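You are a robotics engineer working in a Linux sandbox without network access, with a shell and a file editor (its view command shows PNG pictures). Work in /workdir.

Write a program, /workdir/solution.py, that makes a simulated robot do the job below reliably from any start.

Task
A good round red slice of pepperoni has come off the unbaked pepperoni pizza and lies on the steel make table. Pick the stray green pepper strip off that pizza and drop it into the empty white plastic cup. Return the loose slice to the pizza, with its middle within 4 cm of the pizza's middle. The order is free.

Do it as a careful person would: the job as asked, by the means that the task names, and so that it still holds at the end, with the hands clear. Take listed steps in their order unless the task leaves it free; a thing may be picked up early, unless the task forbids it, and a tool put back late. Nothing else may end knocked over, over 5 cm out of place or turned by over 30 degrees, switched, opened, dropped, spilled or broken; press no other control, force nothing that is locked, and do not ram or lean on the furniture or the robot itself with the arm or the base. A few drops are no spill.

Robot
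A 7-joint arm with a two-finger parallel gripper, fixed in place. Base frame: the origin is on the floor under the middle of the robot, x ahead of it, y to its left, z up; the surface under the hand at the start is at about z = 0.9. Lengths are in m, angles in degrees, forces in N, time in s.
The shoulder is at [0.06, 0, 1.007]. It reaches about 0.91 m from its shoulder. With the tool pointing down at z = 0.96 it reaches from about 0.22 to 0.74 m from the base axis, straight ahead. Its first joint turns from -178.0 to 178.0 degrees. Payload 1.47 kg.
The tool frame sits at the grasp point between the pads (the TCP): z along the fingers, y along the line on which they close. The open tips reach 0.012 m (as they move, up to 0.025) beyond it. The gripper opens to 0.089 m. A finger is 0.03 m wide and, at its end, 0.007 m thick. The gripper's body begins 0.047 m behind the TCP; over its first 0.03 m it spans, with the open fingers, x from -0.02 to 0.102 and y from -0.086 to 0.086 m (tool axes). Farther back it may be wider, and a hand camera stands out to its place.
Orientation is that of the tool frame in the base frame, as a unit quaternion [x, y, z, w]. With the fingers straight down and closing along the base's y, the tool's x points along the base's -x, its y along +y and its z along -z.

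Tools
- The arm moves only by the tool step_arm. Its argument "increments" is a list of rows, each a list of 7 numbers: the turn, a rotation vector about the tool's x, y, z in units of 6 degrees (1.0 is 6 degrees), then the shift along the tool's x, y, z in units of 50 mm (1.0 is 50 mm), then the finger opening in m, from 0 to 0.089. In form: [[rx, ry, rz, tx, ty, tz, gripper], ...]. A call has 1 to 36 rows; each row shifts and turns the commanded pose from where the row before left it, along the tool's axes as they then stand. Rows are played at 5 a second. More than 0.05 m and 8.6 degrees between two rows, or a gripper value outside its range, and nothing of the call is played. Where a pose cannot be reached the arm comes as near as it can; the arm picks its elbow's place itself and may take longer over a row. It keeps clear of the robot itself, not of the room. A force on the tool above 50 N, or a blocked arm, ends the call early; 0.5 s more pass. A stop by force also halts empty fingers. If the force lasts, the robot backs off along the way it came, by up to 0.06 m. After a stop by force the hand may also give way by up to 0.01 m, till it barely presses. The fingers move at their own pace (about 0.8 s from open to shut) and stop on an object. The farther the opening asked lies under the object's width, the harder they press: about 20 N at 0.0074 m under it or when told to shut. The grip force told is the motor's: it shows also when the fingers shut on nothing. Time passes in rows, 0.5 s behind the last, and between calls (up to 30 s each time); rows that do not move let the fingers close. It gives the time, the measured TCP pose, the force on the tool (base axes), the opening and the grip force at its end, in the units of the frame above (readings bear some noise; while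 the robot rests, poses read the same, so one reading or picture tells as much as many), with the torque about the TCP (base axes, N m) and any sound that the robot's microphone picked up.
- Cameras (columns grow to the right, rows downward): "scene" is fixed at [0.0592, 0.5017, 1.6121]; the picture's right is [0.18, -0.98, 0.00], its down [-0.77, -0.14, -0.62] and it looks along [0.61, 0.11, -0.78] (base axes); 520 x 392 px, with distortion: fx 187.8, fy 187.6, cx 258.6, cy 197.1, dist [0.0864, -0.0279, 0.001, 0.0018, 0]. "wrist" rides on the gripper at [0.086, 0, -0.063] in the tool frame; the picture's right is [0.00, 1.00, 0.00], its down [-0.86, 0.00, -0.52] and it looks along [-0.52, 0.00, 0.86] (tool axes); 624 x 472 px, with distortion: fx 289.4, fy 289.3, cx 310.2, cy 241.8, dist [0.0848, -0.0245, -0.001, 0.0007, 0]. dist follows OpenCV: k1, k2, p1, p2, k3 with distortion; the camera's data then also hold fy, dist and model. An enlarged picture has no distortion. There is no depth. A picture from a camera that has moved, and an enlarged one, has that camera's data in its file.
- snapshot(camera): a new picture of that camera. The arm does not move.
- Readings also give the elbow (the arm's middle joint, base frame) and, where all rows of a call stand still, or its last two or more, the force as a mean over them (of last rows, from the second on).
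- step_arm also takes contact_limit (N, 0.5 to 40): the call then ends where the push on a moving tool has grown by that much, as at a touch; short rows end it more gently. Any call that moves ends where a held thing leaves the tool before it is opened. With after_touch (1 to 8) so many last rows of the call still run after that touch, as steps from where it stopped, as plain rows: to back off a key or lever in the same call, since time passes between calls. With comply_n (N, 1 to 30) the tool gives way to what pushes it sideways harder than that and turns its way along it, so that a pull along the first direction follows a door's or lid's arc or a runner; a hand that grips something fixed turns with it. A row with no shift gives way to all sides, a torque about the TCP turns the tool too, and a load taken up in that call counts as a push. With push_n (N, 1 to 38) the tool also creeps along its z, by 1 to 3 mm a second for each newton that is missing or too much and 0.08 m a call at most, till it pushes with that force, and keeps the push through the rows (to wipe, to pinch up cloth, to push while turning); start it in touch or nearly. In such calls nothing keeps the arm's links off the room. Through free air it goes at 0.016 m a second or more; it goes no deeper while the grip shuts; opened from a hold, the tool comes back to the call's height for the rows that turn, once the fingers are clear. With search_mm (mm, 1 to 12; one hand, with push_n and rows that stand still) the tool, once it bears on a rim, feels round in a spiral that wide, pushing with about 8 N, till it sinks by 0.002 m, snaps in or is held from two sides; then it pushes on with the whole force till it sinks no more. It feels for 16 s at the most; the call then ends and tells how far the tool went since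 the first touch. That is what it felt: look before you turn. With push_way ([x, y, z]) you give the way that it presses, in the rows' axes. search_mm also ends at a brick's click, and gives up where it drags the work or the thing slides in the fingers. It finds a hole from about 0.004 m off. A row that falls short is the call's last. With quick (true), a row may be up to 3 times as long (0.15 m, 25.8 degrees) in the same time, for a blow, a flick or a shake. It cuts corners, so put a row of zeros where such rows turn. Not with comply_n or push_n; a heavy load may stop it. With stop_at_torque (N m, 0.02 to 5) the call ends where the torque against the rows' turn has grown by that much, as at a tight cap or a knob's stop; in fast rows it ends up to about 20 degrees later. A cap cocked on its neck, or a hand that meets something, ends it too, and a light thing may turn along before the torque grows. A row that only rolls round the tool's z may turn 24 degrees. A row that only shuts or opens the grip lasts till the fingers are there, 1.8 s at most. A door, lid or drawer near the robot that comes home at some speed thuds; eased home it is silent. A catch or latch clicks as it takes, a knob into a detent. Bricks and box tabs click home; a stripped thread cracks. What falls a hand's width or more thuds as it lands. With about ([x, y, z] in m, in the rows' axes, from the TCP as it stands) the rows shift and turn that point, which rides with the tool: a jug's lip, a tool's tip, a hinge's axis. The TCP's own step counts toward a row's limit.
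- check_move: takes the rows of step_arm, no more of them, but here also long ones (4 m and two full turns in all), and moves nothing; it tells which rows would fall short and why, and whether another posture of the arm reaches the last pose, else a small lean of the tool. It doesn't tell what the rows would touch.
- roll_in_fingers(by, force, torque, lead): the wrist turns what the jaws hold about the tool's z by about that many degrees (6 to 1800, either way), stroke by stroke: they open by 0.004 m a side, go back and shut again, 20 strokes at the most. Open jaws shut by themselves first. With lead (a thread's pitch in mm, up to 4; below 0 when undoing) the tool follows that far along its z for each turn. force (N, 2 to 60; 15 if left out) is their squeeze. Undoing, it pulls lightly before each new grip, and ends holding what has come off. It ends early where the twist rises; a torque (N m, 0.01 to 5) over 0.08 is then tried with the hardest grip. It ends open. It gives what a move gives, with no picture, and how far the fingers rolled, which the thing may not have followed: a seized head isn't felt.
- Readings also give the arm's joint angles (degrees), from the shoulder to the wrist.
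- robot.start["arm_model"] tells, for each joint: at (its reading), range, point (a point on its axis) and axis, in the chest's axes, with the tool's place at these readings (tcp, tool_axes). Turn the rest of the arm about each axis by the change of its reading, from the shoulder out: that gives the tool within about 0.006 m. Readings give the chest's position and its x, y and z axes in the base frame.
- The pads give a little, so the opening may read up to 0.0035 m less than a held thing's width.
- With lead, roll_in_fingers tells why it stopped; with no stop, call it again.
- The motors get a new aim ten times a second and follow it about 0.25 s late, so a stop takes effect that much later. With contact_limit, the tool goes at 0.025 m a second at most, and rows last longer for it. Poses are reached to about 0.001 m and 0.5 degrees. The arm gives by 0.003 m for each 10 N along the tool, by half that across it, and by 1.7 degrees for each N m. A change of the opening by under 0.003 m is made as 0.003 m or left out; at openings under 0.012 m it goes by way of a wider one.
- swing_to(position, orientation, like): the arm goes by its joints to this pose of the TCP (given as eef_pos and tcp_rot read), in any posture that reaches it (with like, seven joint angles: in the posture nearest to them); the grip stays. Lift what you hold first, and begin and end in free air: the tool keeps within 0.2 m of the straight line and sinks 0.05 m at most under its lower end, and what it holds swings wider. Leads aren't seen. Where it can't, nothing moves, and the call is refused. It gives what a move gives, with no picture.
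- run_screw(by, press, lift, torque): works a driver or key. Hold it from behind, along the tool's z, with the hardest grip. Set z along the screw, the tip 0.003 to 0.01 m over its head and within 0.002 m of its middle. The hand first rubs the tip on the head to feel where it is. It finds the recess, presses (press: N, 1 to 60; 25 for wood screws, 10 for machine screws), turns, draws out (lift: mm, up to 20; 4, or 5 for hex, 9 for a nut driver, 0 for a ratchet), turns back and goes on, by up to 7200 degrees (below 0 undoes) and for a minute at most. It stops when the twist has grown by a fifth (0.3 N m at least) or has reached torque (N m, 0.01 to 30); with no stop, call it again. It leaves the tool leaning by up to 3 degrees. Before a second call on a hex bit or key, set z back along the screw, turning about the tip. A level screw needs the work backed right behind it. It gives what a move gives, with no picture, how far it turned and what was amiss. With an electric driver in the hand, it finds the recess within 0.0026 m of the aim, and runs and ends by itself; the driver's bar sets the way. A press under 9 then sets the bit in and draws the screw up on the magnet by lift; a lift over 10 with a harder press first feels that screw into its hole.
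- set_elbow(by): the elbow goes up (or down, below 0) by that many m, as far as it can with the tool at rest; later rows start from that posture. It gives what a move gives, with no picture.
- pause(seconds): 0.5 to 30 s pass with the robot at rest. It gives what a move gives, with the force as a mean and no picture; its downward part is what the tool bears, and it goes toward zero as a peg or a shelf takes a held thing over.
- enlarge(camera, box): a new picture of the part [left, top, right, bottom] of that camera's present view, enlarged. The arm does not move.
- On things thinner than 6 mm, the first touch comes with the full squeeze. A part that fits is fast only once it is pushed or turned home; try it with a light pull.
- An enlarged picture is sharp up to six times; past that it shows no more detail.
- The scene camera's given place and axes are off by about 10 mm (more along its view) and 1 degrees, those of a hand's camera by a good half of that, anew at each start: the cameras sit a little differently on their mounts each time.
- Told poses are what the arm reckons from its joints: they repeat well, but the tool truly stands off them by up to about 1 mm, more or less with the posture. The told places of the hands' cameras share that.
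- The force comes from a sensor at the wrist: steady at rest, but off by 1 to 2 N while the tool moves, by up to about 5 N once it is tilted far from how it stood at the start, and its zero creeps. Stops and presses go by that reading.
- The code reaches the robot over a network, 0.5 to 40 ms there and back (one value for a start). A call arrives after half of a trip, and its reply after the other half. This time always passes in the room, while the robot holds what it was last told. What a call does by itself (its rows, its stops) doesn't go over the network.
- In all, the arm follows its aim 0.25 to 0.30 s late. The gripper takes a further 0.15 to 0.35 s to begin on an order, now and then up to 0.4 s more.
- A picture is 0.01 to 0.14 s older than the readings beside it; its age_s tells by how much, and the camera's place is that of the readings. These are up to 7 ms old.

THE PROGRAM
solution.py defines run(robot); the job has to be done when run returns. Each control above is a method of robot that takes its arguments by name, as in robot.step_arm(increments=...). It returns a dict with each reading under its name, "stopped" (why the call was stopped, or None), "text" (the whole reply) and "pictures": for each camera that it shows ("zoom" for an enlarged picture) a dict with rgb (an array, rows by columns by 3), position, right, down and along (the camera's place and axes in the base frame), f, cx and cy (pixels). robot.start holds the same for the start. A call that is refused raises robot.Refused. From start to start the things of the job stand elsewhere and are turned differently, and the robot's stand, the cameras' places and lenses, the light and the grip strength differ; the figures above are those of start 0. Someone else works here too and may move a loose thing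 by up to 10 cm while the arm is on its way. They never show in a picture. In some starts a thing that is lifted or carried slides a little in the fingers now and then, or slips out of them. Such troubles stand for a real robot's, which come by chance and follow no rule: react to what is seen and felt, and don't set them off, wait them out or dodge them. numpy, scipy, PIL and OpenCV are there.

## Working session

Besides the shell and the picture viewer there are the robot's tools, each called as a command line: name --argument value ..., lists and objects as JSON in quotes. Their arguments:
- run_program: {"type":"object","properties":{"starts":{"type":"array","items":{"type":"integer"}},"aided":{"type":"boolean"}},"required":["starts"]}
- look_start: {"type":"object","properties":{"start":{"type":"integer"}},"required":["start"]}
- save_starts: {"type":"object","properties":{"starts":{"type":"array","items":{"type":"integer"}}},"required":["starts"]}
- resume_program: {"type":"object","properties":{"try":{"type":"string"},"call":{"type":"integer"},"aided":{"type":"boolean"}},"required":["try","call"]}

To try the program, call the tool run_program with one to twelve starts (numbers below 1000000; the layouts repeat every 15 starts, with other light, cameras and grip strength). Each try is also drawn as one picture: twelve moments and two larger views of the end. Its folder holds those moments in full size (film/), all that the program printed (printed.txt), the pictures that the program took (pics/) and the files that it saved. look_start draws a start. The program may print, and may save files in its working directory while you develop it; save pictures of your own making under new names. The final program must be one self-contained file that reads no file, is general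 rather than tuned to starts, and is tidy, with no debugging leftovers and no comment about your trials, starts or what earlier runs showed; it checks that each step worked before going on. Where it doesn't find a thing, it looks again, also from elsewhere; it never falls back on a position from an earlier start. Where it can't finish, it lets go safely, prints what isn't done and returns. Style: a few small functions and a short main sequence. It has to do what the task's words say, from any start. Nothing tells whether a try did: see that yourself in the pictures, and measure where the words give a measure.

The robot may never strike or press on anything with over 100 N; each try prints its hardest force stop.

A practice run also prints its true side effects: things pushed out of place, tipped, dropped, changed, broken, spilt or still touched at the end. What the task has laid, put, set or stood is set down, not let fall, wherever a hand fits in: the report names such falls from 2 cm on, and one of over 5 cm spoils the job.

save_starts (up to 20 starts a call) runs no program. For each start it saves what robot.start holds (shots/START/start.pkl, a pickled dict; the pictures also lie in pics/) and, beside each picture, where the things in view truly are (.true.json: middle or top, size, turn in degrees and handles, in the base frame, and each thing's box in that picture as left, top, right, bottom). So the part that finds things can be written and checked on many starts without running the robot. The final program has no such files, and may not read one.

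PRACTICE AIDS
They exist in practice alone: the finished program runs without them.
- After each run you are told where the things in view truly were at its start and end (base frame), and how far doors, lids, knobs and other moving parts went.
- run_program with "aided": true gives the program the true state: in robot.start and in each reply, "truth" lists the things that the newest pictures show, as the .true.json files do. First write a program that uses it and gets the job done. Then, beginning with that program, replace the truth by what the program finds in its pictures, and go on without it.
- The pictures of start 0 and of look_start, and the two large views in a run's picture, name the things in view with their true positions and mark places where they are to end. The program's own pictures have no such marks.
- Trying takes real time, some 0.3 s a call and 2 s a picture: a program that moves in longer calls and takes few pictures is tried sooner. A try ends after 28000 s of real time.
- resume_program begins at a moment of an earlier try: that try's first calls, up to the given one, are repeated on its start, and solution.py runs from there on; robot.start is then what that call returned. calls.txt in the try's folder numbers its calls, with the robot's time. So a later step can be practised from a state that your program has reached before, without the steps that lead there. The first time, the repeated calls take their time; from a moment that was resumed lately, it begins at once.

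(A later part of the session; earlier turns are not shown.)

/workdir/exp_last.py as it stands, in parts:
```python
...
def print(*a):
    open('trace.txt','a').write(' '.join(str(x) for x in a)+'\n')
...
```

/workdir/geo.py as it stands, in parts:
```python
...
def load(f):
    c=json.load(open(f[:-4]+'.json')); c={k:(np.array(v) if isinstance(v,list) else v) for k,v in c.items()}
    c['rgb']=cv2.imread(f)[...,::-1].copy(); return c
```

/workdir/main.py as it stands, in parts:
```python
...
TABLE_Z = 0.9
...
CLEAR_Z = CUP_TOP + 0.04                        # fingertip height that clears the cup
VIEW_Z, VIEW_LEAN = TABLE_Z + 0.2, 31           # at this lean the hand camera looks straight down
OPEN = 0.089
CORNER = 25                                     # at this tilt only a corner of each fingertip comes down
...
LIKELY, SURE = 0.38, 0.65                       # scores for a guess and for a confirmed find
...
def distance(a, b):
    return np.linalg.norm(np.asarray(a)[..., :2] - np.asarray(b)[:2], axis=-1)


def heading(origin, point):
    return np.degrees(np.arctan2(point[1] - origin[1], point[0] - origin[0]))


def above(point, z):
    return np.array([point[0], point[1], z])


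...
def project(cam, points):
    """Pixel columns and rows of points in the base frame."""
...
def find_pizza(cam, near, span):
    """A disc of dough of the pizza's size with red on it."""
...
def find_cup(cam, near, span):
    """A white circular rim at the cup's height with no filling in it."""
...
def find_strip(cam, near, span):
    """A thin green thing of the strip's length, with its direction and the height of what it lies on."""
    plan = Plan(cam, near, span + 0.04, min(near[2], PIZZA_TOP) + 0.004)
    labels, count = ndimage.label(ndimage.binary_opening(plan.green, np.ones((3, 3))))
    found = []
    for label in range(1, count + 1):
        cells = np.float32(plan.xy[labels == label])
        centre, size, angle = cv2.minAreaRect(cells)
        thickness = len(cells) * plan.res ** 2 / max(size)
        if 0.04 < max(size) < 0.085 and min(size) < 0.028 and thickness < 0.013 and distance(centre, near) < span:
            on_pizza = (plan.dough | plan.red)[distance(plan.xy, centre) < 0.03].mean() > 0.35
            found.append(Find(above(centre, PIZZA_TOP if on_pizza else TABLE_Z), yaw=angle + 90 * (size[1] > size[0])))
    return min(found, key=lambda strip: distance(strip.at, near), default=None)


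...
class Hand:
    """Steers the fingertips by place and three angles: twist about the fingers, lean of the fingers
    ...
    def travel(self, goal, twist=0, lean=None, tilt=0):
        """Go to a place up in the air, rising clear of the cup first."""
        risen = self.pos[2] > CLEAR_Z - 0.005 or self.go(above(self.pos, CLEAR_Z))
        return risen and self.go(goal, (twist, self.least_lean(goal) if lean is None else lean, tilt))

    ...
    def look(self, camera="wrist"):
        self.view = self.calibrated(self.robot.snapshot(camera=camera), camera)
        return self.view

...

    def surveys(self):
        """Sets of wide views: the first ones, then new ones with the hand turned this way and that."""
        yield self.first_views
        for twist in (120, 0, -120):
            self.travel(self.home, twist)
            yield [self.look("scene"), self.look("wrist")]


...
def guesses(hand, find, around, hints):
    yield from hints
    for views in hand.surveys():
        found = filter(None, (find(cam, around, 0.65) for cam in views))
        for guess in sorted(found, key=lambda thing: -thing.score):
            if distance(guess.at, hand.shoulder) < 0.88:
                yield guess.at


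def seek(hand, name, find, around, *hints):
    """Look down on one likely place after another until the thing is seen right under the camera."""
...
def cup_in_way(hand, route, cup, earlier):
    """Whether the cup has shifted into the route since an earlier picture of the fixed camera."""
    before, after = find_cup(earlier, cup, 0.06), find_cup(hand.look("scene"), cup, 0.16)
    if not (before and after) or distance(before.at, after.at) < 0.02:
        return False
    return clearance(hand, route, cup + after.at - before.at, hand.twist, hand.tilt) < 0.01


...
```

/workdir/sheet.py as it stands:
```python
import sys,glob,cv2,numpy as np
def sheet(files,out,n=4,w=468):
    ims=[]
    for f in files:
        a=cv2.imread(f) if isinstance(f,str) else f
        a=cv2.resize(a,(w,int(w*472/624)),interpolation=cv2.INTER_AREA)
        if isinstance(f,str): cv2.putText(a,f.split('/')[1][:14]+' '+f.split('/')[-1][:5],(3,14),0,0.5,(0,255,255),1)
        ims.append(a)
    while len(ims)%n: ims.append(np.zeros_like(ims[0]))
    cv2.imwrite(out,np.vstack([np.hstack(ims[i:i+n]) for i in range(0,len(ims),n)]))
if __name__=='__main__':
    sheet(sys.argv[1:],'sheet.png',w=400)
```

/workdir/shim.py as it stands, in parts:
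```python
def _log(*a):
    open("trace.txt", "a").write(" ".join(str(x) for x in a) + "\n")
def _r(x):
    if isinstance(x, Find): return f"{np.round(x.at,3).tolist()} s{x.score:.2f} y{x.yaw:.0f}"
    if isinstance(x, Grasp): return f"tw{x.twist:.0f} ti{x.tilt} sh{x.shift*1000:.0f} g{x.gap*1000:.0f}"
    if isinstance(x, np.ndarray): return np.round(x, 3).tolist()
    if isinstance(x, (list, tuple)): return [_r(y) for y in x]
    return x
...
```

```bash
cd /workdir && sed -n '1,/strip_in_cup  True/p' runs/023_start43/trace.txt | cut -c1-125 | sed -n 18,90p; echo; sed -n '/strip_in_cup  True/,$p' runs/023_start34/trace.txt | cut -c1-125 | sed -n 8,36p
```

```text
find_cup  None
  t32 n24 [0.2053, 0.7308, 1.1002] tw0 l31 g88.7/89.0 f0.0 Fz-0.2 
find_cup  None
  t36 n14 [0.1452, 0.2861, 1.2356] tw0 l0 g88.7/89.0 f0.1 Fz-0.2 
find_cup  [0.764, 0.365, 0.99] s0.57 y0
find_cup  [0.098, 0.234, 0.99] s0.55 y0
  t41 n18 [0.7224, 0.3409, 1.1002] tw0 l31 g88.7/89.0 f0.0 Fz-0.5 
find_cup  [0.838, 0.514, 0.99] s0.42 y0
  t42 n3 [0.6826, 0.4089, 1.0998] tw0 l31 g88.7/89.0 f0.1 Fz-0.3 
find_cup  [0.763, 0.439, 0.99] s0.44 y0
  t43 n1 [0.6919, 0.3936, 1.1002] tw0 l31 g88.7/89.0 f0.2 Fz-0.1 
find_cup  [0.777, 0.419, 0.99] s0.45 y0
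  t48 n17 [0.1149, 0.3353, 1.0995] tw0 l31 g88.7/89.0 f0.0 Fz-0.8 
find_cup  [0.093, 0.264, 0.99] s0.49 y0
  t52 n17 [0.144, 0.2856, 1.2361] tw-120 l0 g88.7/89.0 f0.1 Fz0.4 
find_cup  [0.513, 0.505, 0.99] s0.60 y0
find_cup  [0.51, 0.482, 0.99] s0.79 y0
  t58 n28 [0.49, 0.4595, 1.0998] tw0 l31 g88.7/89.0 f0.1 Fz-0.3 
find_cup  [0.498, 0.481, 0.99] s0.91 y0
seek cup [0.498, 0.481, 0.99] s0.91 y0
  t61 n10 [0.1605, 0.5563, 1.1002] tw0 l31 g88.7/89.0 f0.1 Fz-0.2 
find_strip  [0.158, 0.511, 0.915] s1.00 y128
  t62 n3 [0.1526, 0.4815, 1.1001] tw0 l31 g88.7/89.0 f0.1 Fz-0.3 
find_strip  [0.158, 0.51, 0.915] s1.00 y129
seek pepper strip [0.158, 0.51, 0.915] s1.00 y129
choose_grasp  tw-50 ti0 sh0 g36
  t65 n9 [0.1587, 0.5095, 1.0307] tw-50 l0 g88.7/89.0 f0.1 Fz0.0 
  t67 n1 [0.1588, 0.5095, 1.0307] tw-50 l0 g35.7/36.0 f0.1 Fz0.0 
  t71 n3 [0.1589, 0.5097, 0.9351] tw-50 l0 g35.7/36.0 f0.0 Fz0.4 
find_strip  [0.157, 0.512, 0.915] s1.00 y128
  t72 n1 [0.1586, 0.5127, 0.9356] tw-50 l0 g35.7/36.0 f0.0 Fz-0.2 
  t73 n1 [0.1583, 0.5126, 0.9201] tw-50 l0 g35.7/36.0 f0.1 Fz0.1 
  t76 n57 [0.1582, 0.5123, 0.915] tw-50 l0 g35.7/36.0 f0.0 Fz0.2 stopped in row 13: the force on the tool
straddle  True
  t77 n1 [0.1581, 0.5122, 0.9166] tw-50 l0 g35.7/36.0 f0.1 Fz0.1 
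  t79 n1 [0.1582, 0.5122, 0.9169] tw-50 l0 g16.5/13.3 f8.7 Fz0.0 
  t80 n3 [0.1581, 0.5123, 0.9366] tw-50 l0 g16.5/13.3 f8.2 Fz-0.1 
pick_strip  True
  t81 n3 [0.1589, 0.5122, 1.0301] tw-50 l0 g16.5/13.3 f8.6 Fz-0.6 
  t83 n13 [0.2814, 0.5018, 1.0308] tw0 l6 g11.9/13.3 f0.1 Fz-0.4 stopped in row 5: the held thing left th
  t85 n9 [0.478, 0.4586, 1.1004] tw0 l31 g11.9/13.3 f0.1 Fz0.0 
  t87 n1 [0.478, 0.4586, 1.1002] tw0 l31 g88.4/89.0 f0.0 Fz-0.4 
find_cup  [0.498, 0.482, 0.99] s0.90 y0
seek cup [0.498, 0.482, 0.99] s0.90 y0
strip_in_cup  False
  t89 n6 [0.2689, 0.4742, 1.1004] tw0 l31 g88.4/89.0 f0.2 Fz-0.6 
find_strip  [0.324, 0.544, 0.9] s1.00 y121
  t90 n2 [0.3106, 0.5166, 1.1003] tw0 l31 g88.4/89.0 f0.0 Fz-0.6 
find_strip  [0.326, 0.546, 0.9] s1.00 y124
seek pepper strip [0.326, 0.546, 0.9] s1.00 y124
choose_grasp  tw-60 ti0 sh-12 g36
  t93 n11 [0.3327, 0.5354, 1.0301] tw-60 l0 g88.4/89.0 f0.1 Fz-0.3 
  t95 n1 [0.3323, 0.5355, 1.0301] tw-60 l0 g36.0/36.0 f0.0 Fz-0.1 
  t100 n4 [0.3321, 0.536, 0.9197] tw-60 l0 g36.0/36.0 f0.0 Fz0.1 
find_strip  [0.331, 0.542, 0.9] s1.00 y127
  t101 n1 [0.3378, 0.5316, 0.9199] tw-60 l0 g36.0/36.0 f0.0 Fz-0.2 
  t102 n1 [0.338, 0.5315, 0.9197] tw-60 l0 g36.0/36.0 f0.0 Fz-0.1 
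  t112 n57 [0.3385, 0.5316, 0.9004] tw-60 l0 g36.5/36.0 f0.4 Fz0.7 stopped in row 8: the force on the tool 
straddle  True
  t112 n1 [0.3384, 0.5314, 0.9014] tw-60 l0 g36.0/36.0 f0.1 Fz0.0 
  t114 n1 [0.3383, 0.5317, 0.9017] tw-60 l0 g13.3/13.3 f0.0 Fz-0.2 
  t115 n1 [0.3383, 0.5317, 0.9016] tw-60 l0 g8.1/5.0 f6.7 Fz0.1 
  t116 n3 [0.338, 0.5315, 0.9215] tw-60 l0 g7.5/5.0 f7.0 Fz0.0 
pick_strip  True
  t117 n4 [0.338, 0.531, 1.0297] tw-60 l0 g7.5/5.0 f7.3 Fz-0.3 
  t120 n11 [0.497, 0.4813, 1.0298] tw0 l6 g7.5/5.0 f7.2 Fz-0.1 
find_cup  [0.494, 0.484, 0.99] s0.72 y0
  t121 n1 [0.4941, 0.4829, 1.0295] tw0 l6 g7.5/5.0 f7.4 Fz-0.3 
  t125 n3 [0.4939, 0.4835, 0.9549] tw0 l6 g7.5/5.0 f7.3 Fz0.1 
  t126 n1 [0.4939, 0.4835, 0.9549] tw0 l6 g19.1/19.5 f0.1 Fz0.1 
  t127 n3 [0.4945, 0.4825, 1.0297] tw0 l6 g19.1/19.5 f0.0 Fz-0.4 
  t128 n4 [0.4778, 0.4582, 1.0992] tw0 l31 g19.1/19.5 f0.0 Fz-0.3 
  t130 n1 [0.4774, 0.4587, 1.0997] tw0 l31 g88.7/89.0 f0.0 Fz0.0 

  t52 n13 [0.4959, 0.1207, 1.0982] tw0 l31 g88.3/89.0 f0.0 Fz0.5 
find_slice  [0.523, 0.145, 0.9] s0.95 y0
seek loose slice [0.523, 0.145, 0.9] s0.95 y0
choose_grasp  tw160 ti0 sh7 g52
  t59 n26 [0.5168, 0.1392, 1.0282] tw160 l0 g88.3/89.0 f0.1 Fz0.3 
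  t60 n1 [0.5168, 0.1392, 1.0282] tw160 l0 g51.5/52.0 f0.1 Fz0.0 
  t65 n4 [0.5165, 0.1401, 0.9176] tw160 l0 g51.5/52.0 f0.1 Fz0.0 
find_slice  [0.524, 0.143, 0.9] s0.87 y0
  t66 n1 [0.5176, 0.1378, 0.9181] tw160 l0 g51.5/52.0 f0.2 Fz0.1 
  t66 n1 [0.5176, 0.1379, 0.9183] tw160 l0 g51.5/52.0 f0.0 Fz0.2 
  t76 n57 [0.517, 0.1376, 0.8989] tw160 l0 g51.5/52.0 f0.1 Fz0.2 stopped in row 5: the force on the tool 
straddle  True
find_cup  [0.561, 0.28, 0.99] s0.71 y0
find_cup  [0.559, 0.28, 0.99] s0.79 y0
cup_in_way  False
  t77 n1 [0.5177, 0.1373, 0.9002] tw160 l0 g40.3/40.0 f2.1 Fz2.3 
  t79 n6 [0.5174, 0.1378, 0.9275] tw160 l0 g40.0/40.0 f0.9 Fz-0.5 
  t83 n24 [0.3146, 0.4576, 0.9273] tw160 l0 g39.7/40.0 f0.1 Fz-0.2 stopped in row 20: the held thing left t
carry_slice  None
  t84 n1 [0.3146, 0.4576, 0.9272] tw160 l0 g51.5/51.7 f0.0 Fz0.0 
  t86 n3 [0.3151, 0.4573, 1.0298] tw160 l0 g51.5/51.7 f0.0 Fz-0.4 
  t91 n26 [0.2534, 0.506, 1.1002] tw0 l31 g51.5/51.7 f0.0 Fz-0.6 
  t93 n1 [0.2532, 0.5061, 1.1003] tw0 l31 g88.3/89.0 f0.1 Fz-0.4 
find_pizza  [0.265, 0.533, 0.915] s0.91 y0
seek pizza [0.265, 0.533, 0.915] s0.91 y0
find_added  [0.334, 0.432, 0.915] s0.76 y0
  t95 n4 [0.3187, 0.407, 1.1001] tw0 l31 g88.8/89.0 f0.2 Fz-0.1 
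find_added  [0.337, 0.43, 0.915] s0.77 y0
find_slice  [0.337, 0.43, 0.915] s0.77 y0
```

```bash
cd /workdir && sed -n 1,18p runs/023_start43/trace.txt | cut -c1-110; python3 sheet.py $(ls runs/023_start43/pics/*.png | head -16)
```

```text
find_pizza  None
find_pizza  [0.164, 0.589, 0.915] s0.72 y0
  t4 n17 [0.1594, 0.559, 1.0996] tw0 l31 g88.7/89.0 f0.0 Fz-0.3 
find_pizza  [0.165, 0.586, 0.915] s0.88 y0
seek pizza [0.165, 0.586, 0.915] s0.88 y0
find_cup  [-0.434, 0.645, 0.99] s0.63 y0
find_cup  [0.69, 0.42, 0.99] s0.55 y0
  t10 n16 [-0.3918, 0.5922, 1.0997] tw0 l31 g88.7/89.0 f0.2 Fz-0.2 
find_cup  None
  t17 n31 [0.6675, 0.4019, 1.1008] tw0 l31 g88.7/89.0 f0.1 Fz-0.3 
find_cup  [0.758, 0.436, 0.99] s0.44 y0
  t18 n1 [0.6923, 0.3947, 1.1017] tw0 l31 g88.7/89.0 f0.1 Fz-0.3 
find_cup  [0.773, 0.421, 0.99] s0.45 y0
  t22 n17 [0.1448, 0.2858, 1.2361] tw120 l0 g88.7/89.0 f0.1 Fz-0.1 
find_cup  [0.193, -0.023, 0.99] s0.66 y0
find_cup  [0.211, 0.769, 0.99] s0.54 y0
  t26 n13 [0.3958, -0.0595, 1.0995] tw0 l31 g88.7/89.0 f0.1 Fz0.2 
find_cup  None
```

View /workdir/sheet.png

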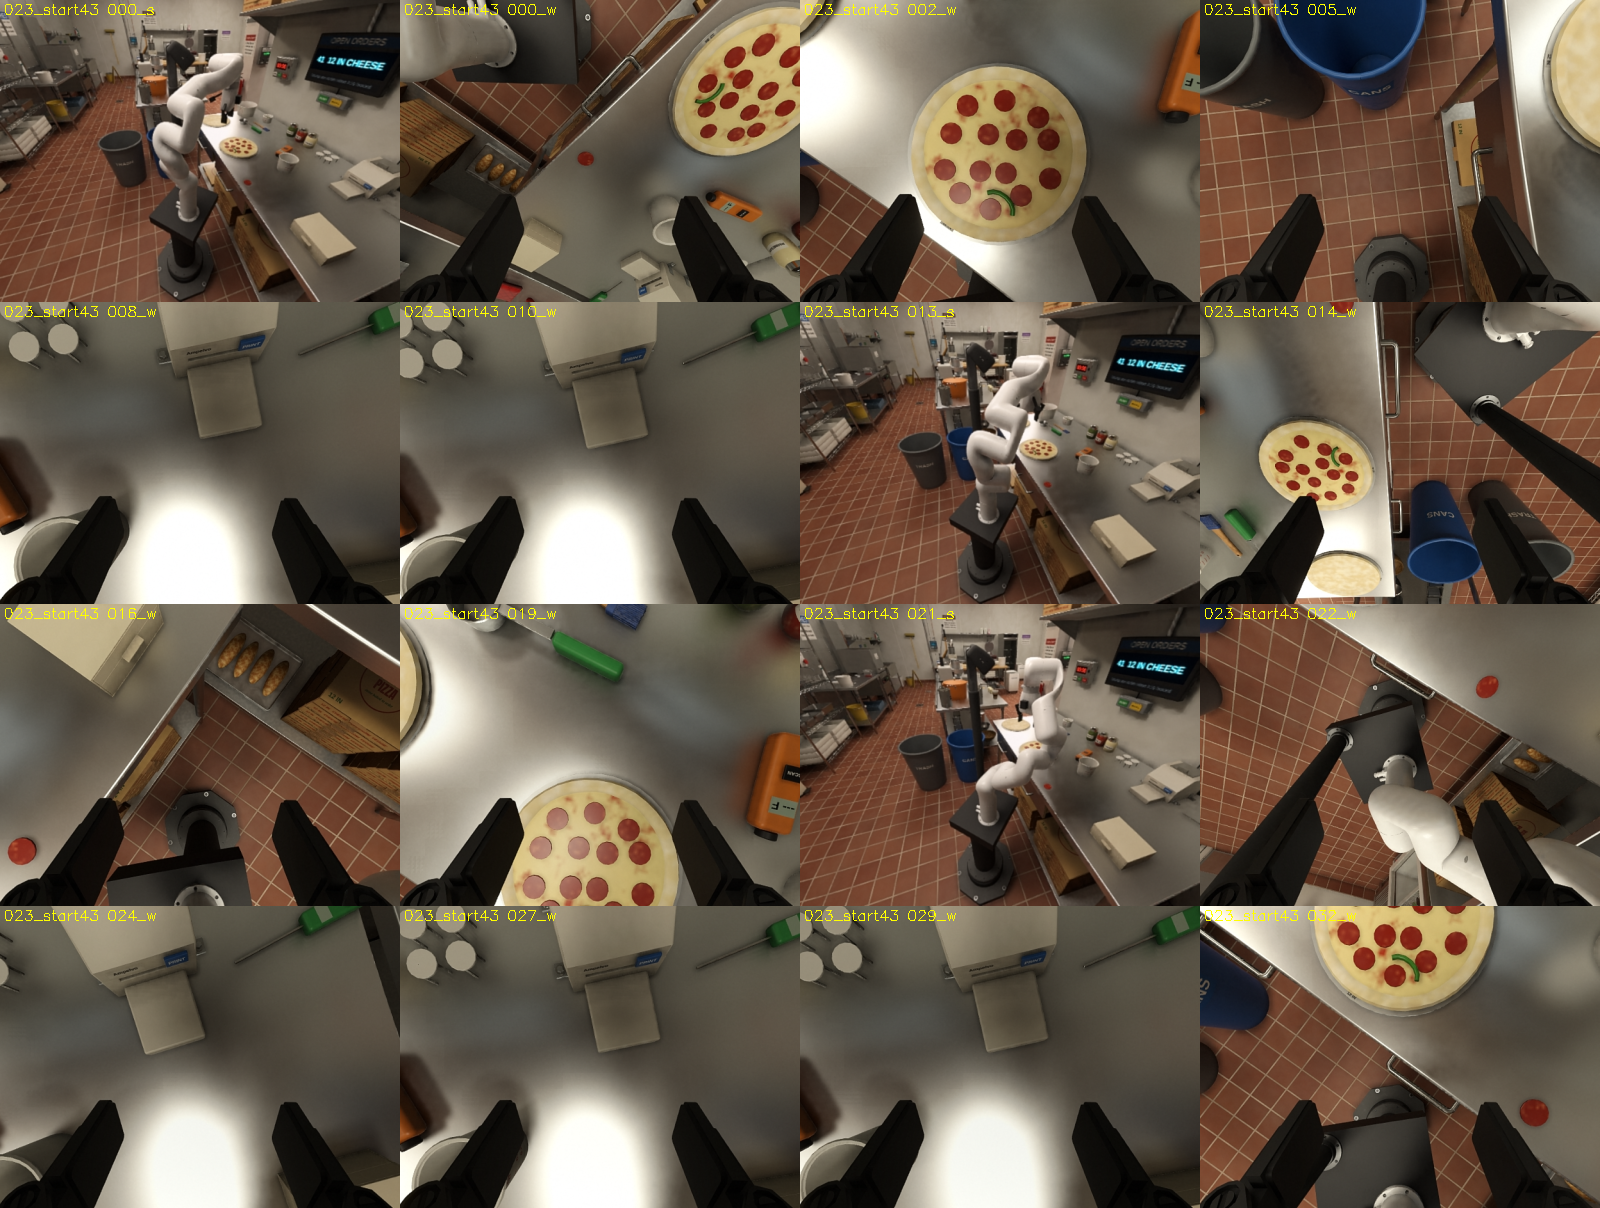

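save_starts --starts '[100,101,102,103,104,105,106,107,108,109,110,111,112,113,114,115,116,117,118,119]'

```text
shots/100: start.pkl, pics/000_scene.true.json, pics/000_wrist.true.json
shots/101: start.pkl, pics/000_scene.true.json, pics/000_wrist.true.json
shots/102: start.pkl, pics/000_scene.true.json, pics/000_wrist.true.json
shots/103: start.pkl, pics/000_scene.true.json, pics/000_wrist.true.json
shots/104: start.pkl, pics/000_scene.true.json, pics/000_wrist.true.json
shots/105: start.pkl, pics/000_scene.true.json, pics/000_wrist.true.json
shots/106: start.pkl, pics/000_scene.true.json, pics/000_wrist.true.json
shots/107: start.pkl, pics/000_scene.true.json, pics/000_wrist.true.json
shots/108: start.pkl, pics/000_scene.true.json, pics/000_wrist.true.json
shots/109: start.pkl, pics/000_scene.true.json, pics/000_wrist.true.json
shots/110: start.pkl, pics/000_scene.true.json, pics/000_wrist.true.json
shots/111: start.pkl, pics/000_scene.true.json, pics/000_wrist.true.json
shots/112: start.pkl, pics/000_scene.true.json, pics/000_wrist.true.json
shots/113: start.pkl, pics/000_scene.true.json, pics/000_wrist.true.json
shots/114: start.pkl, pics/000_scene.true.json, pics/000_wrist.true.json
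shots/115: start.pkl, pics/000_scene.true.json, pics/000_wrist.true.json
shots/116: start.pkl, pics/000_scene.true.json, pics/000_wrist.true.json
shots/117: start.pkl, pics/000_scene.true.json, pics/000_wrist.true.json
shots/118: start.pkl, pics/000_scene.true.json, pics/000_wrist.true.json
shots/119: start.pkl, pics/000_scene.true.json, pics/000_wrist.true.json
```

save_starts --starts '[120,121,122,123,124,125,126,127,128,129,130,131,132,133,134,135,136,137,138,139]'

```text
shots/120: start.pkl, pics/000_scene.true.json, pics/000_wrist.true.json
shots/121: start.pkl, pics/000_scene.true.json, pics/000_wrist.true.json
shots/122: start.pkl, pics/000_scene.true.json, pics/000_wrist.true.json
shots/123: start.pkl, pics/000_scene.true.json, pics/000_wrist.true.json
shots/124: start.pkl, pics/000_scene.true.json, pics/000_wrist.true.json
shots/125: start.pkl, pics/000_scene.true.json, pics/000_wrist.true.json
shots/126: start.pkl, pics/000_scene.true.json, pics/000_wrist.true.json
shots/127: start.pkl, pics/000_scene.true.json, pics/000_wrist.true.json
shots/128: start.pkl, pics/000_scene.true.json, pics/000_wrist.true.json
shots/129: start.pkl, pics/000_scene.true.json, pics/000_wrist.true.json
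shots/130: start.pkl, pics/000_scene.true.json, pics/000_wrist.true.json
shots/131: start.pkl, pics/000_scene.true.json, pics/000_wrist.true.json
shots/132: start.pkl, pics/000_scene.true.json, pics/000_wrist.true.json
shots/133: start.pkl, pics/000_scene.true.json, pics/000_wrist.true.json
shots/134: start.pkl, pics/000_scene.true.json, pics/000_wrist.true.json
shots/135: start.pkl, pics/000_scene.true.json, pics/000_wrist.true.json
shots/136: start.pkl, pics/000_scene.true.json, pics/000_wrist.true.json
shots/137: start.pkl, pics/000_scene.true.json, pics/000_wrist.true.json
shots/138: start.pkl, pics/000_scene.true.json, pics/000_wrist.true.json
shots/139: start.pkl, pics/000_scene.true.json, pics/000_wrist.true.json
```

```bash
cd /workdir && cat > t6.py <<'E'
import pickle,json,glob,sys,numpy as np,importlib
M=importlib.import_module(sys.argv[1] if len(sys.argv)>1 else 'main')
class R: pass
T={}
for d in glob.glob('shots/*'):
    n=int(d.split('/')[1])
    for f in glob.glob(d+'/pics/*.true.json'):
        for t in json.load(open(f))['things']: T.setdefault(n%15,{})[t['name']]=np.array(t['centre'])
def one(n):
    r=R(); r.start=pickle.load(open(f'shots/{n}/start.pkl','rb')); h=M.Hand(r); t=T[n%15]
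    pz=t['unbaked pepperoni pizza']; out=f'{n:4d} L{n%15:2d}'
    for f,name,around in((M.find_pizza,'unbaked pepperoni pizza',h.home),(M.find_cup,'cheese cup',pz),(M.find_bare_slice,'pepperoni slice',pz)):
        out+=' |'
        for cam in h.first_views:
            g=f(cam,around,0.65)
            if g is None: out+='   ---        '
            elif M.distance(g.at,t[name])<0.08: out+=f'  ok {g.score:.2f}     '
            else:
                q=f(cam,t[name],0.06)
                out+=f'  XX {g.score:.2f}/{q.score if q else 0:.2f}'
    return out
if __name__=='__main__':
    from multiprocessing import Pool
    ns=sorted((int(d.split('/')[1]) for d in glob.glob('shots/*')),key=lambda n:(n%15,n))
    for l in Pool(4).map(one,ns): print(l)
E
nproc; time python3 t6.py
```

```text
2
   0 L 0 |  ok 1.00       ok 0.65      |  ok 0.66       ok 0.77      |  ok 1.00       ok 1.00     
  15 L 0 |  ok 1.02       ok 1.04      |  ok 0.75       ok 0.67      |  ok 1.00       ok 1.00     
 105 L 0 |  ok 1.11       ok 0.95      |  ok 0.76       ok 0.77      |  ok 1.00       ok 1.00     
 120 L 0 |  ok 0.89        ---         |  ok 0.71       XX 0.44/0.00 |  ok 1.00       ok 1.00     
 135 L 0 |  ok 1.08       ok 1.09      |  ok 0.75       ok 0.75      |  ok 1.00       ok 1.00     
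   1 L 1 |  ok 1.12       ok 1.11      |  ok 0.80       ok 0.79      |  ok 1.00       ok 1.00     
  16 L 1 |  ok 0.86       ok 0.43      |  XX 0.57/0.53  ok 0.66      |  ok 1.00       ok 0.99     
 106 L 1 |  ok 0.93       ok 1.11      |  XX 0.66/0.59  ok 0.83      |  ok 1.00       ok 1.00     
 121 L 1 |  ok 0.97       ok 1.04      |  ok 0.63       ok 0.81      |  ok 1.00       ok 1.00     
 136 L 1 |  ok 1.06       ok 0.98      |  ok 0.83       ok 0.84      |  ok 1.00       ok 1.00     
   2 L 2 |  ok 0.83       ok 0.61      |  ok 0.73       ok 0.57      |  ok 1.00       ok 0.98     
  17 L 2 |  ok 1.07       ok 1.12      |  ok 0.89       ok 0.83      |  ok 1.00       ok 1.00     
 107 L 2 |  ok 0.94       ok 1.09      |  ok 0.84       ok 0.82      |  ok 0.99       ok 0.95     
 122 L 2 |  ok 1.04       ok 1.11      |  ok 0.78       ok 0.88      |  ok 1.00       ok 0.98     
 137 L 2 |  ok 1.04       ok 0.47      |  ok 0.61       XX 0.40/0.44 |  ok 1.00       ok 1.00     
   3 L 3 |  ok 1.02        ---         |  ok 0.75       ok 0.78      |  ok 1.00       ok 0.96     
  18 L 3 |   ---          ok 0.63      |  XX 0.79/0.44  XX 0.61/0.00 |  ok 1.00       ok 1.00     
 108 L 3 |  ok 0.72        ---         |  ok 0.89       ok 0.94      |  ok 1.00       ok 1.00     
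 123 L 3 |  ok 0.90       ok 1.00      |  ok 0.85       ok 0.66      |  ok 0.71       ok 1.00     
 138 L 3 |  ok 0.79       ok 0.99      |  ok 0.83       XX 0.70/0.76 |  ok 0.65       ok 1.00     
   4 L 4 |  ok 0.98       ok 0.83      |  ok 0.89       ok 0.80      |  ok 1.00       ok 0.99     
  19 L 4 |  ok 0.71       ok 0.99      |  ok 0.81       ok 0.85      |  ok 1.00       ok 1.00     
 109 L 4 |  ok 1.02       ok 1.06      |  ok 0.84       ok 0.85      |  ok 1.00       ok 1.00     
 124 L 4 |  ok 0.72        ---         |  ok 0.72       ok 0.76      |  ok 1.00       ok 1.00     
 139 L 4 |  ok 1.12       ok 0.94      |  ok 0.83       ok 0.80      |  ok 1.00       XX 0.93/0.00
   5 L 5 |  ok 1.01       ok 0.78      |  ok 0.87       ok 0.83      |  ok 0.93       ok 1.00     
 110 L 5 |  ok 0.93       ok 1.08      |  ok 0.83       ok 0.83      |  ok 1.00       ok 0.98     
 125 L 5 |  ok 1.05       ok 1.02      |  ok 0.88       ok 0.80      |  ok 0.94       ok 1.00     
   6 L 6 |  ok 0.98        ---         |  ok 0.73       XX 0.46/0.00 |  ok 0.98       ok 1.00     
 111 L 6 |  ok 0.93       ok 0.81      |  ok 0.74       ok 0.73      |  ok 1.00       ok 1.00     
 126 L 6 |  ok 0.98        ---         |  ok 0.68       XX 0.39/0.38 |  ok 1.00       ok 1.00     
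   7 L 7 |  ok 0.62       ok 0.72      |  ok 0.79       ok 0.81      |  ok 1.00       ok 1.00     
 112 L 7 |  ok 0.72       ok 0.74      |  ok 0.80       ok 0.86      |  ok 1.00       ok 1.00     
 127 L 7 |  ok 1.14       ok 0.89      |  ok 0.88       ok 0.79      |  ok 1.00       ok 1.00     
   8 L 8 |  ok 0.83       ok 0.52      |  ok 0.75       ok 0.77      |  ok 1.00       ok 0.97     
 113 L 8 |  ok 1.05       ok 0.76      |  ok 0.58       ok 0.83      |  ok 1.00       ok 1.00     
 128 L 8 |  ok 1.02       ok 0.80      |  ok 0.69       ok 0.83      |  ok 1.00       ok 1.00     
   9 L 9 |  ok 1.00       ok 1.06      |  XX 0.74/0.62  ok 0.79      |  ok 1.00       ok 1.00     
 114 L 9 |  ok 1.12       ok 1.06      |  ok 0.68       ok 0.79      |  ok 1.00        ---        
 129 L 9 |  ok 0.98       ok 0.93      |  ok 0.76       ok 0.85      |  ok 1.00       ok 0.99     
  10 L10 |  ok 1.07        ---         |  ok 0.69       XX 0.58/0.00 |  ok 1.00       ok 1.00     
 100 L10 |  ok 0.68       ok 0.92      |  ok 0.83       XX 0.65/0.67 |  ok 1.00       ok 1.00     
 115 L10 |  ok 1.06       ok 0.67      |  ok 0.68       ok 0.76      |  ok 1.00       ok 1.00     
 130 L10 |  ok 1.08       ok 0.69      |  ok 0.79       ok 0.82      |  ok 0.98       ok 1.00     
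  11 L11 |  ok 0.95        ---         |  ok 0.83       ok 0.86      |  ok 1.00       ok 0.96     
 101 L11 |  ok 0.78       ok 0.61      |  XX 0.86/0.87  ok 0.84      |  ok 0.97       ok 1.00     
 116 L11 |   ---          ok 0.97      |  XX 0.62/0.63  XX 0.57/0.61 |  ok 1.00       XX 0.48/0.00
 131 L11 |  ok 1.02        ---         |  ok 0.82       ok 0.72      |  ok 0.95       ok 1.00     
  12 L12 |  ok 1.11       ok 0.51      |  ok 0.68       ok 0.80      |  ok 1.00       ok 1.00     
 102 L12 |  ok 0.90       ok 0.46      |  ok 0.81       ok 0.84      |  ok 1.00       ok 1.00     
 117 L12 |  ok 0.98       ok 0.88      |  XX 0.64/0.59  ok 0.85      |  ok 1.00       ok 1.00     
 132 L12 |  ok 0.96       ok 1.09      |  ok 0.80       ok 0.68      |  ok 0.94       ok 1.00     
  13 L13 |  ok 1.07       ok 0.55      |  ok 1.04       ok 0.58      |  ok 0.74       ok 1.00     
 103 L13 |  ok 0.96        ---         |  ok 0.85       ok 0.84      |  ok 1.00       ok 0.87     
 118 L13 |  ok 1.11       ok 1.06      |  ok 0.88       ok 0.78      |  ok 0.96       ok 1.00     
 133 L13 |  ok 0.93       ok 0.78      |  ok 0.89       ok 0.82      |  ok 0.81       ok 0.99     
  14 L14 |  ok 1.13       ok 1.09      |  ok 0.84       ok 0.82      |  ok 0.94       ok 1.00     
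 104 L14 |  ok 1.13       ok 1.03      |  ok 0.82       ok 0.73      |  ok 0.93       ok 1.00     
 119 L14 |  ok 1.08       ok 0.57      |  ok 0.78       ok 0.87      |  ok 1.00       ok 1.00     
 134 L14 |  ok 1.03        ---         |  ok 0.76       ok 0.84      |  ok 1.00       ok 0.94     
real	0m21.230s
user	0m35.602s
sys	0m5.210s
```

```bash
cd /workdir && cat > t7.py <<'E'
from t6 import *
import cv2
from sheet import sheet
ims=[]
for n in sorted(int(d.split('/')[1]) for d in glob.glob('shots/*')):
    r=R(); r.start=pickle.load(open(f'shots/{n}/start.pkl','rb')); h=M.Hand(r); t=T[n%15]
    pz=t['unbaked pepperoni pizza']
    for cam in h.first_views:
        g=M.find_cup(cam,pz,0.65)
        if g and M.distance(g.at,t['cheese cup'])>0.08:
            im=np.ascontiguousarray(cam['rgb'][...,::-1])
            for p,c in((g.at,(0,0,255)),(M.above(t['cheese cup'],0.99),(0,255,0))):
                u,v=M.project(cam,p); cv2.circle(im,(int(u),int(v)),30,c,2)
            cv2.putText(im,f'{n} {g.score:.2f} dp{M.distance(g.at,pz):.2f} ds{M.distance(g.at,h.shoulder):.2f}',(5,25),0,0.9,(0,255,255),2)
            ims.append(im)
print(len(ims)); sheet(ims,'sheet.png',w=400)
print([round(float(M.distance(t['cheese cup'],t['unbaked pepperoni pizza'])),2) for t in T.values()])
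E
python3 t7.py
```

```text
16
[0.41, 0.47, 0.45, 0.28, 0.38, 0.46, 0.47, 0.33, 0.43, 0.35, 0.4, 0.52, 0.37, 0.46, 0.38]
```

View /workdir/sheet.png

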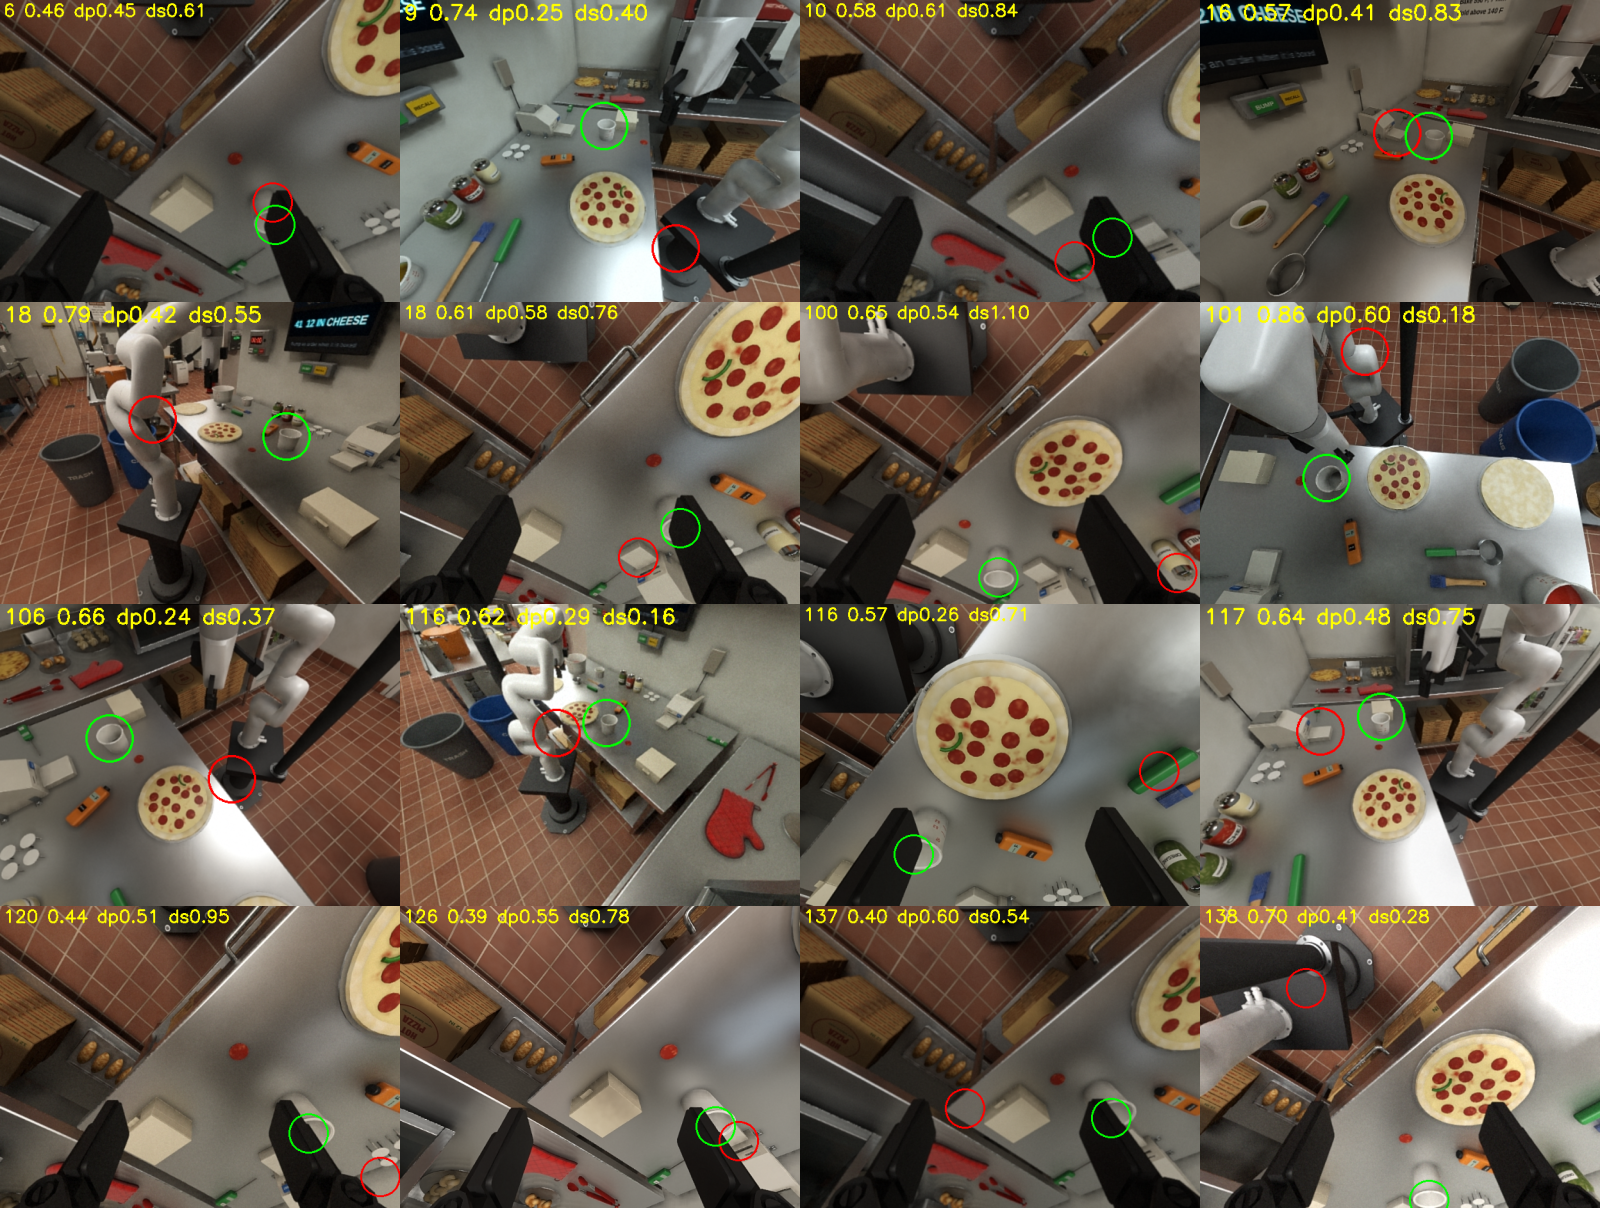

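```bash
cd /workdir && python3 - <<'E'
s=open('main.py').read()
def rep(a,b):
    global s
    assert s.count(a)==1,a
    s=s.replace(a,b)
rep('''    def surveys(self):
        """Sets of wide views: the first ones, then new ones with the hand turned this way and that."""
        yield self.first_views
        for twist in (120, 0, -120):
            self.travel(self.home, twist)
            yield [self.look("scene"), self.look("wrist")]
''','''    def surveys(self, around):
        """Sets of wide views: the first ones, then new ones from high up on both sides of a place."""
        yield self.first_views
        for aside in (-30, -60, 0, 30, 60):
            out = Rot.from_euler("Z", heading(self.shoulder, around) + aside, degrees=True).apply([0.52, 0, 0])
            self.travel(above(self.shoulder + out, SURVEY_Z), lean=VIEW_LEAN)
            yield [self.look("scene"), self.look("wrist")]
''')
rep('''VIEW_Z, VIEW_LEAN = TABLE_Z + 0.2, 31           # at this lean the hand camera looks straight down
''','''VIEW_Z, SURVEY_Z = TABLE_Z + 0.2, TABLE_Z + 0.33
VIEW_LEAN = 31                                  # at this lean the hand camera looks straight down
''')
rep('''    yield from hints
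    for views in hand.surveys():
        found = filter(None, (find(cam, around, 0.65) for cam in views))
        for guess in sorted(found, key=lambda thing: -thing.score):
            if distance(guess.at, hand.shoulder) < 0.88:
                yield guess.at
''','''    """Places where a thing may be: the hints, then clear sightings in wide views, then the doubtful ones."""
    yield from hints
    pool = []
    for views in hand.surveys(around):
        found = filter(None, (find(cam, around, 0.65) for cam in views))
        pool += [guess for guess in found if 0.3 < distance(guess.at, hand.shoulder) < 0.88]
        pool.sort(key=lambda guess: guess.score)
        while pool and pool[-1].score > SURE:
            yield pool.pop().at
    yield from (guess.at for guess in reversed(pool))
''')
rep('''    if not (before and after) or distance(before.at, after.at) < 0.02:
''','''    if not (before and after) or min(before.score, after.score) < 0.6 or distance(before.at, after.at) < 0.02:
''')
open('main.py','w').write(s)
E
cat > t8.py <<'E'
from t6 import *
ok=0;tot=0
for n in sorted(int(d.split('/')[1]) for d in glob.glob('shots/*'))[::2]:
    r=R(); r.start=pickle.load(open(f'shots/{n}/start.pkl','rb')); h=M.Hand(r); t=T[n%15]
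    pz=M.above(t['unbaked pepperoni pizza'],0.915); o=[]
    for span in (0.2,0.45,0.65):
        for cam in h.first_views:
            g=M.find_strip(cam,pz,span)
            o.append('-' if g is None else 'o' if M.distance(g.at,t['green pepper strip'])<0.06 else 'X')
        o.append(' ')
    print(n,''.join(o),end=' | ')
E
python3 t8.py
```

```text
0 -o -o --  | 2 -o -o --  | 4 -o -- --  | 6 -o -- --  | 8 -o -o --  | 10 -- -- --  | 12 -o -o --  | 14 -o -o --  | 16 -o -o --  | 18 -o -o --  | 100 -o -- --  | 102 -o -o --  | 104 -o -- --  | 106 -o -- --  | 108 -- -- --  | 110 -o -- --  | 112 -o -o --  | 114 -o -- --  | 116 -o -- --  | 118 -o -- --  | 120 -- -- --  | 122 -o -o --  | 124 -o -o --  | 126 -- -- --  | 128 -o -- --  | 130 -o -o --  | 132 -o -- --  | 134 -o -o --  | 136 -o -o --  | 138 -o -- --  | 
```

```bash
cd /workdir && python3 - <<'E'
s=open('main.py').read()
a='ndimage.binary_opening(plan.green, np.ones((3, 3)))'
assert a in s
s=s.replace(a,'ndimage.binary_opening(plan.green, np.ones([round(0.003 / plan.res)] * 2))')
open('main.py','w').write(s)
E
python3 t8.py
cat > force_survey.py <<'E'

def run(robot):
    hand = Hand(robot)
    pizza = seek(hand, "pizza", find_pizza, hand.home).at
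    for views in hand.surveys(pizza):
        _log("VIEW")
        for f in (find_pizza, find_cup, find_strip, find_bare_slice):
            _log("WIDE", f.__name__, [_r(f(c, pizza, 0.65)) for c in views])
    for views in hand.surveys(hand.home):
        _log("VIEW")
        _log("WIDE", "home pizza", [_r(find_pizza(c, hand.home, 0.65)) for c in views])
E
cat main.py shim.py force_survey.py > solution.py
```

```text
0 -o -o -o  | 2 -o -o -o  | Traceback (most recent call last):
  File "/workdir/t8.py", line 8, in <module>
    g=M.find_strip(cam,pz,span)
  File "/workdir/main.py", line 203, in find_strip
    thickness = len(cells) * plan.res ** 2 / max(size)
                ~~~~~~~~~~~~~~~~~~~~~~~~~~~^~~~~~~~~~~
ZeroDivisionError: float division by zero
```

run_program --starts '[43,18,116]'

```text
start 43: the program crashed; ended at 16 s after 11 calls; force stops 0; side effects: none; picture: runs/026_start43/film.png
truly, at the start (base frame, m): green pepper strip middle [0.157, 0.515, 0.916], turned -51.0 degrees; cheese cup middle [0.496, 0.482, 0.945], turned 25.0 degrees; pepperoni slice middle [0.323, 0.247, 0.901], turned -28.0 degrees; unbaked pepperoni pizza middle [0.16, 0.589, 0.909], turned 20.0 degrees
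truly, at the end (base frame, m): green pepper strip middle [0.157, 0.515, 0.916], turned -51.0 degrees; cheese cup middle [0.496, 0.482, 0.945], turned 25.0 degrees; pepperoni slice middle [0.323, 0.247, 0.901], turned -28.0 degrees; unbaked pepperoni pizza middle [0.16, 0.589, 0.909], turned 20.0 degrees; pizza screen middle [0.16, 0.589, 0.902], turned -45.0 degrees
truly, parts that move: infrared thermometer button slides from 0 (shut) to 2 (open) mm: -0 at the start, -0 to -0 on the way, -0 at the end; make table right drawer slides from 0 (shut) to 343 (open) mm: 0 at the start, 0 to 0 on the way, 0 at the end; takeaway wing box lid turns from 0 (shut) to 150 (open) degrees: -0 at the start, -0 to -0 on the way, -0 at the end
Traceback (most recent call last):
  File "solution.py", line 673, in run
    _log("WIDE", f.__name__, [_r(f(c, pizza, 0.65)) for c in views])
                                 ~^^^^^^^^^^^^^^^^
  File "solution.py", line 658, in g
    r = f(*a, **k)
  File "solution.py", line 203, in find_strip
    thickness = len(cells) * plan.res ** 2 / max(size)
                ~~~~~~~~~~~~~~~~~~~~~~~~~~~^~~~~~~~~~~
ZeroDivisionError: float division by zero

start 18: the program crashed; ended at 28 s after 23 calls; force stops 0; side effects: none; picture: runs/026_start18/film.png
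truly, at the start (base frame, m): green pepper strip middle [0.175, 0.497, 0.916], turned -51.0 degrees; cheese cup middle [0.576, 0.483, 0.945], turned -178.0 degrees; pepperoni slice middle [0.399, 0.405, 0.901], turned -38.0 degrees; unbaked pepperoni pizza middle [0.178, 0.571, 0.909], turned 20.0 degrees
truly, at the end (base frame, m): green pepper strip middle [0.175, 0.497, 0.916], turned -51.0 degrees; cheese cup middle [0.576, 0.483, 0.945], turned -178.0 degrees; pepperoni slice middle [0.399, 0.405, 0.901], turned -38.0 degrees; unbaked pepperoni pizza middle [0.178, 0.571, 0.909], turned 20.0 degrees
truly, parts that move: takeaway wing box lid turns from 0 (shut) to 150 (open) degrees: -0 at the start, -0 to -0 on the way, -0 at the end; infrared thermometer button slides from 0 (shut) to 2 (open) mm: -0 at the start, -0 to -0 on the way, -0 at the end; make table right drawer slides from 0 (shut) to 343 (open) mm: 0 at the start, 0 to 0 on the way, 0 at the end
Traceback (most recent call last):
  File "solution.py", line 673, in run
    _log("WIDE", f.__name__, [_r(f(c, pizza, 0.65)) for c in views])
                                 ~^^^^^^^^^^^^^^^^
  File "solution.py", line 658, in g
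    r = f(*a, **k)
  File "solution.py", line 203, in find_strip
    thickness = len(cells) * plan.res ** 2 / max(size)
                ~~~~~~~~~~~~~~~~~~~~~~~~~~~^~~~~~~~~~~
ZeroDivisionError: float division by zero

start 116: the program crashed; ended at 4 s after 2 calls; force stops 0; side effects: none; picture: runs/026_start116/film.png
truly, at the start (base frame, m): green pepper strip middle [0.167, 0.365, 0.916], turned -51.0 degrees; cheese cup middle [0.396, 0.273, 0.945], turned -152.0 degrees; pepperoni slice middle [0.525, 0.165, 0.901], turned -160.0 degrees; unbaked pepperoni pizza middle [0.17, 0.439, 0.909], turned 20.0 degrees; pizza screen middle [0.17, 0.439, 0.902], turned -45.0 degrees
truly, at the end (base frame, m): green pepper strip middle [0.167, 0.365, 0.916], turned -51.0 degrees; cheese cup middle [0.396, 0.273, 0.945], turned -152.0 degrees; pepperoni slice middle [0.525, 0.165, 0.901], turned -160.0 degrees; unbaked pepperoni pizza middle [0.17, 0.439, 0.909], turned 20.0 degrees; pizza screen middle [0.17, 0.439, 0.902], turned -45.0 degrees; make table right drawer middle [0.29, 0.361, 0.764], slid to 0.0 (shut 0.0, open 0.343); infrared thermometer middle [0.48, 0.517, 0.916], turned 155.0 degrees; infrared thermometer button middle [0.488, 0.536, 0.935], slid to -0.0 (shut 0.0, open 0.002)
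truly, parts that move: make table right drawer slides from 0 (shut) to 343 (open) mm: 0 at the start, 0 to 0 on the way, 0 at the end; infrared thermometer button slides from 0 (shut) to 2 (open) mm: -0 at the start, -0 to -0 on the way, -0 at the end
Traceback (most recent call last):
  File "solution.py", line 673, in run
    _log("WIDE", f.__name__, [_r(f(c, pizza, 0.65)) for c in views])
                                 ~^^^^^^^^^^^^^^^^
  File "solution.py", line 658, in g
    r = f(*a, **k)
  File "solution.py", line 203, in find_strip
    thickness = len(cells) * plan.res ** 2 / max(size)
                ~~~~~~~~~~~~~~~~~~~~~~~~~~~^~~~~~~~~~~
ZeroDivisionError: float division by zero
```

```bash
cd /workdir && python3 - <<'E'
s=open('main.py').read()
def rep(a,b):
    global s
    assert s.count(a)==1,a
    s=s.replace(a,b)
rep('''        thickness = len(cells) * plan.res ** 2 / max(size)
''','''        thin = len(cells) * plan.res ** 2 < 0.013 * max(size) and min(size) < 0.028
''')
rep('''0.04 < max(size) < 0.085 and min(size) < 0.028 and thickness < 0.013 and distance''','''thin and 0.04 < max(size) < 0.085 and distance''')
open('main.py','w').write(s)
E
python3 t8.py && cat main.py shim.py force_survey.py > solution.py
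```

```text
0 -o -o -o  | 2 -o -o -o  | 4 -o -o -o  | 6 -o -o -o  | 8 -o -o -o  | 10 -- -- --  | 12 -o -o -o  | 14 -o -o -o  | 16 -o -o -o  | 18 -o -o -o  | 100 -o -o -o  | 102 -o -o -o  | 104 -o -o -o  | 106 -o -o -o  | 108 -- -- --  | 110 -o -o -o  | 112 -o -o -o  | 114 -o -o -o  | 116 -o -o -o  | 118 -o -o -o  | 120 -- -- --  | 122 -o -o -o  | 124 -o -o -o  | 126 -- -- --  | 128 -o -o -o  | 130 -o -o -o  | 132 -o -o -o  | 134 -o -o -o  | 136 -o -o -o  | 138 -o -o -o  | 
```

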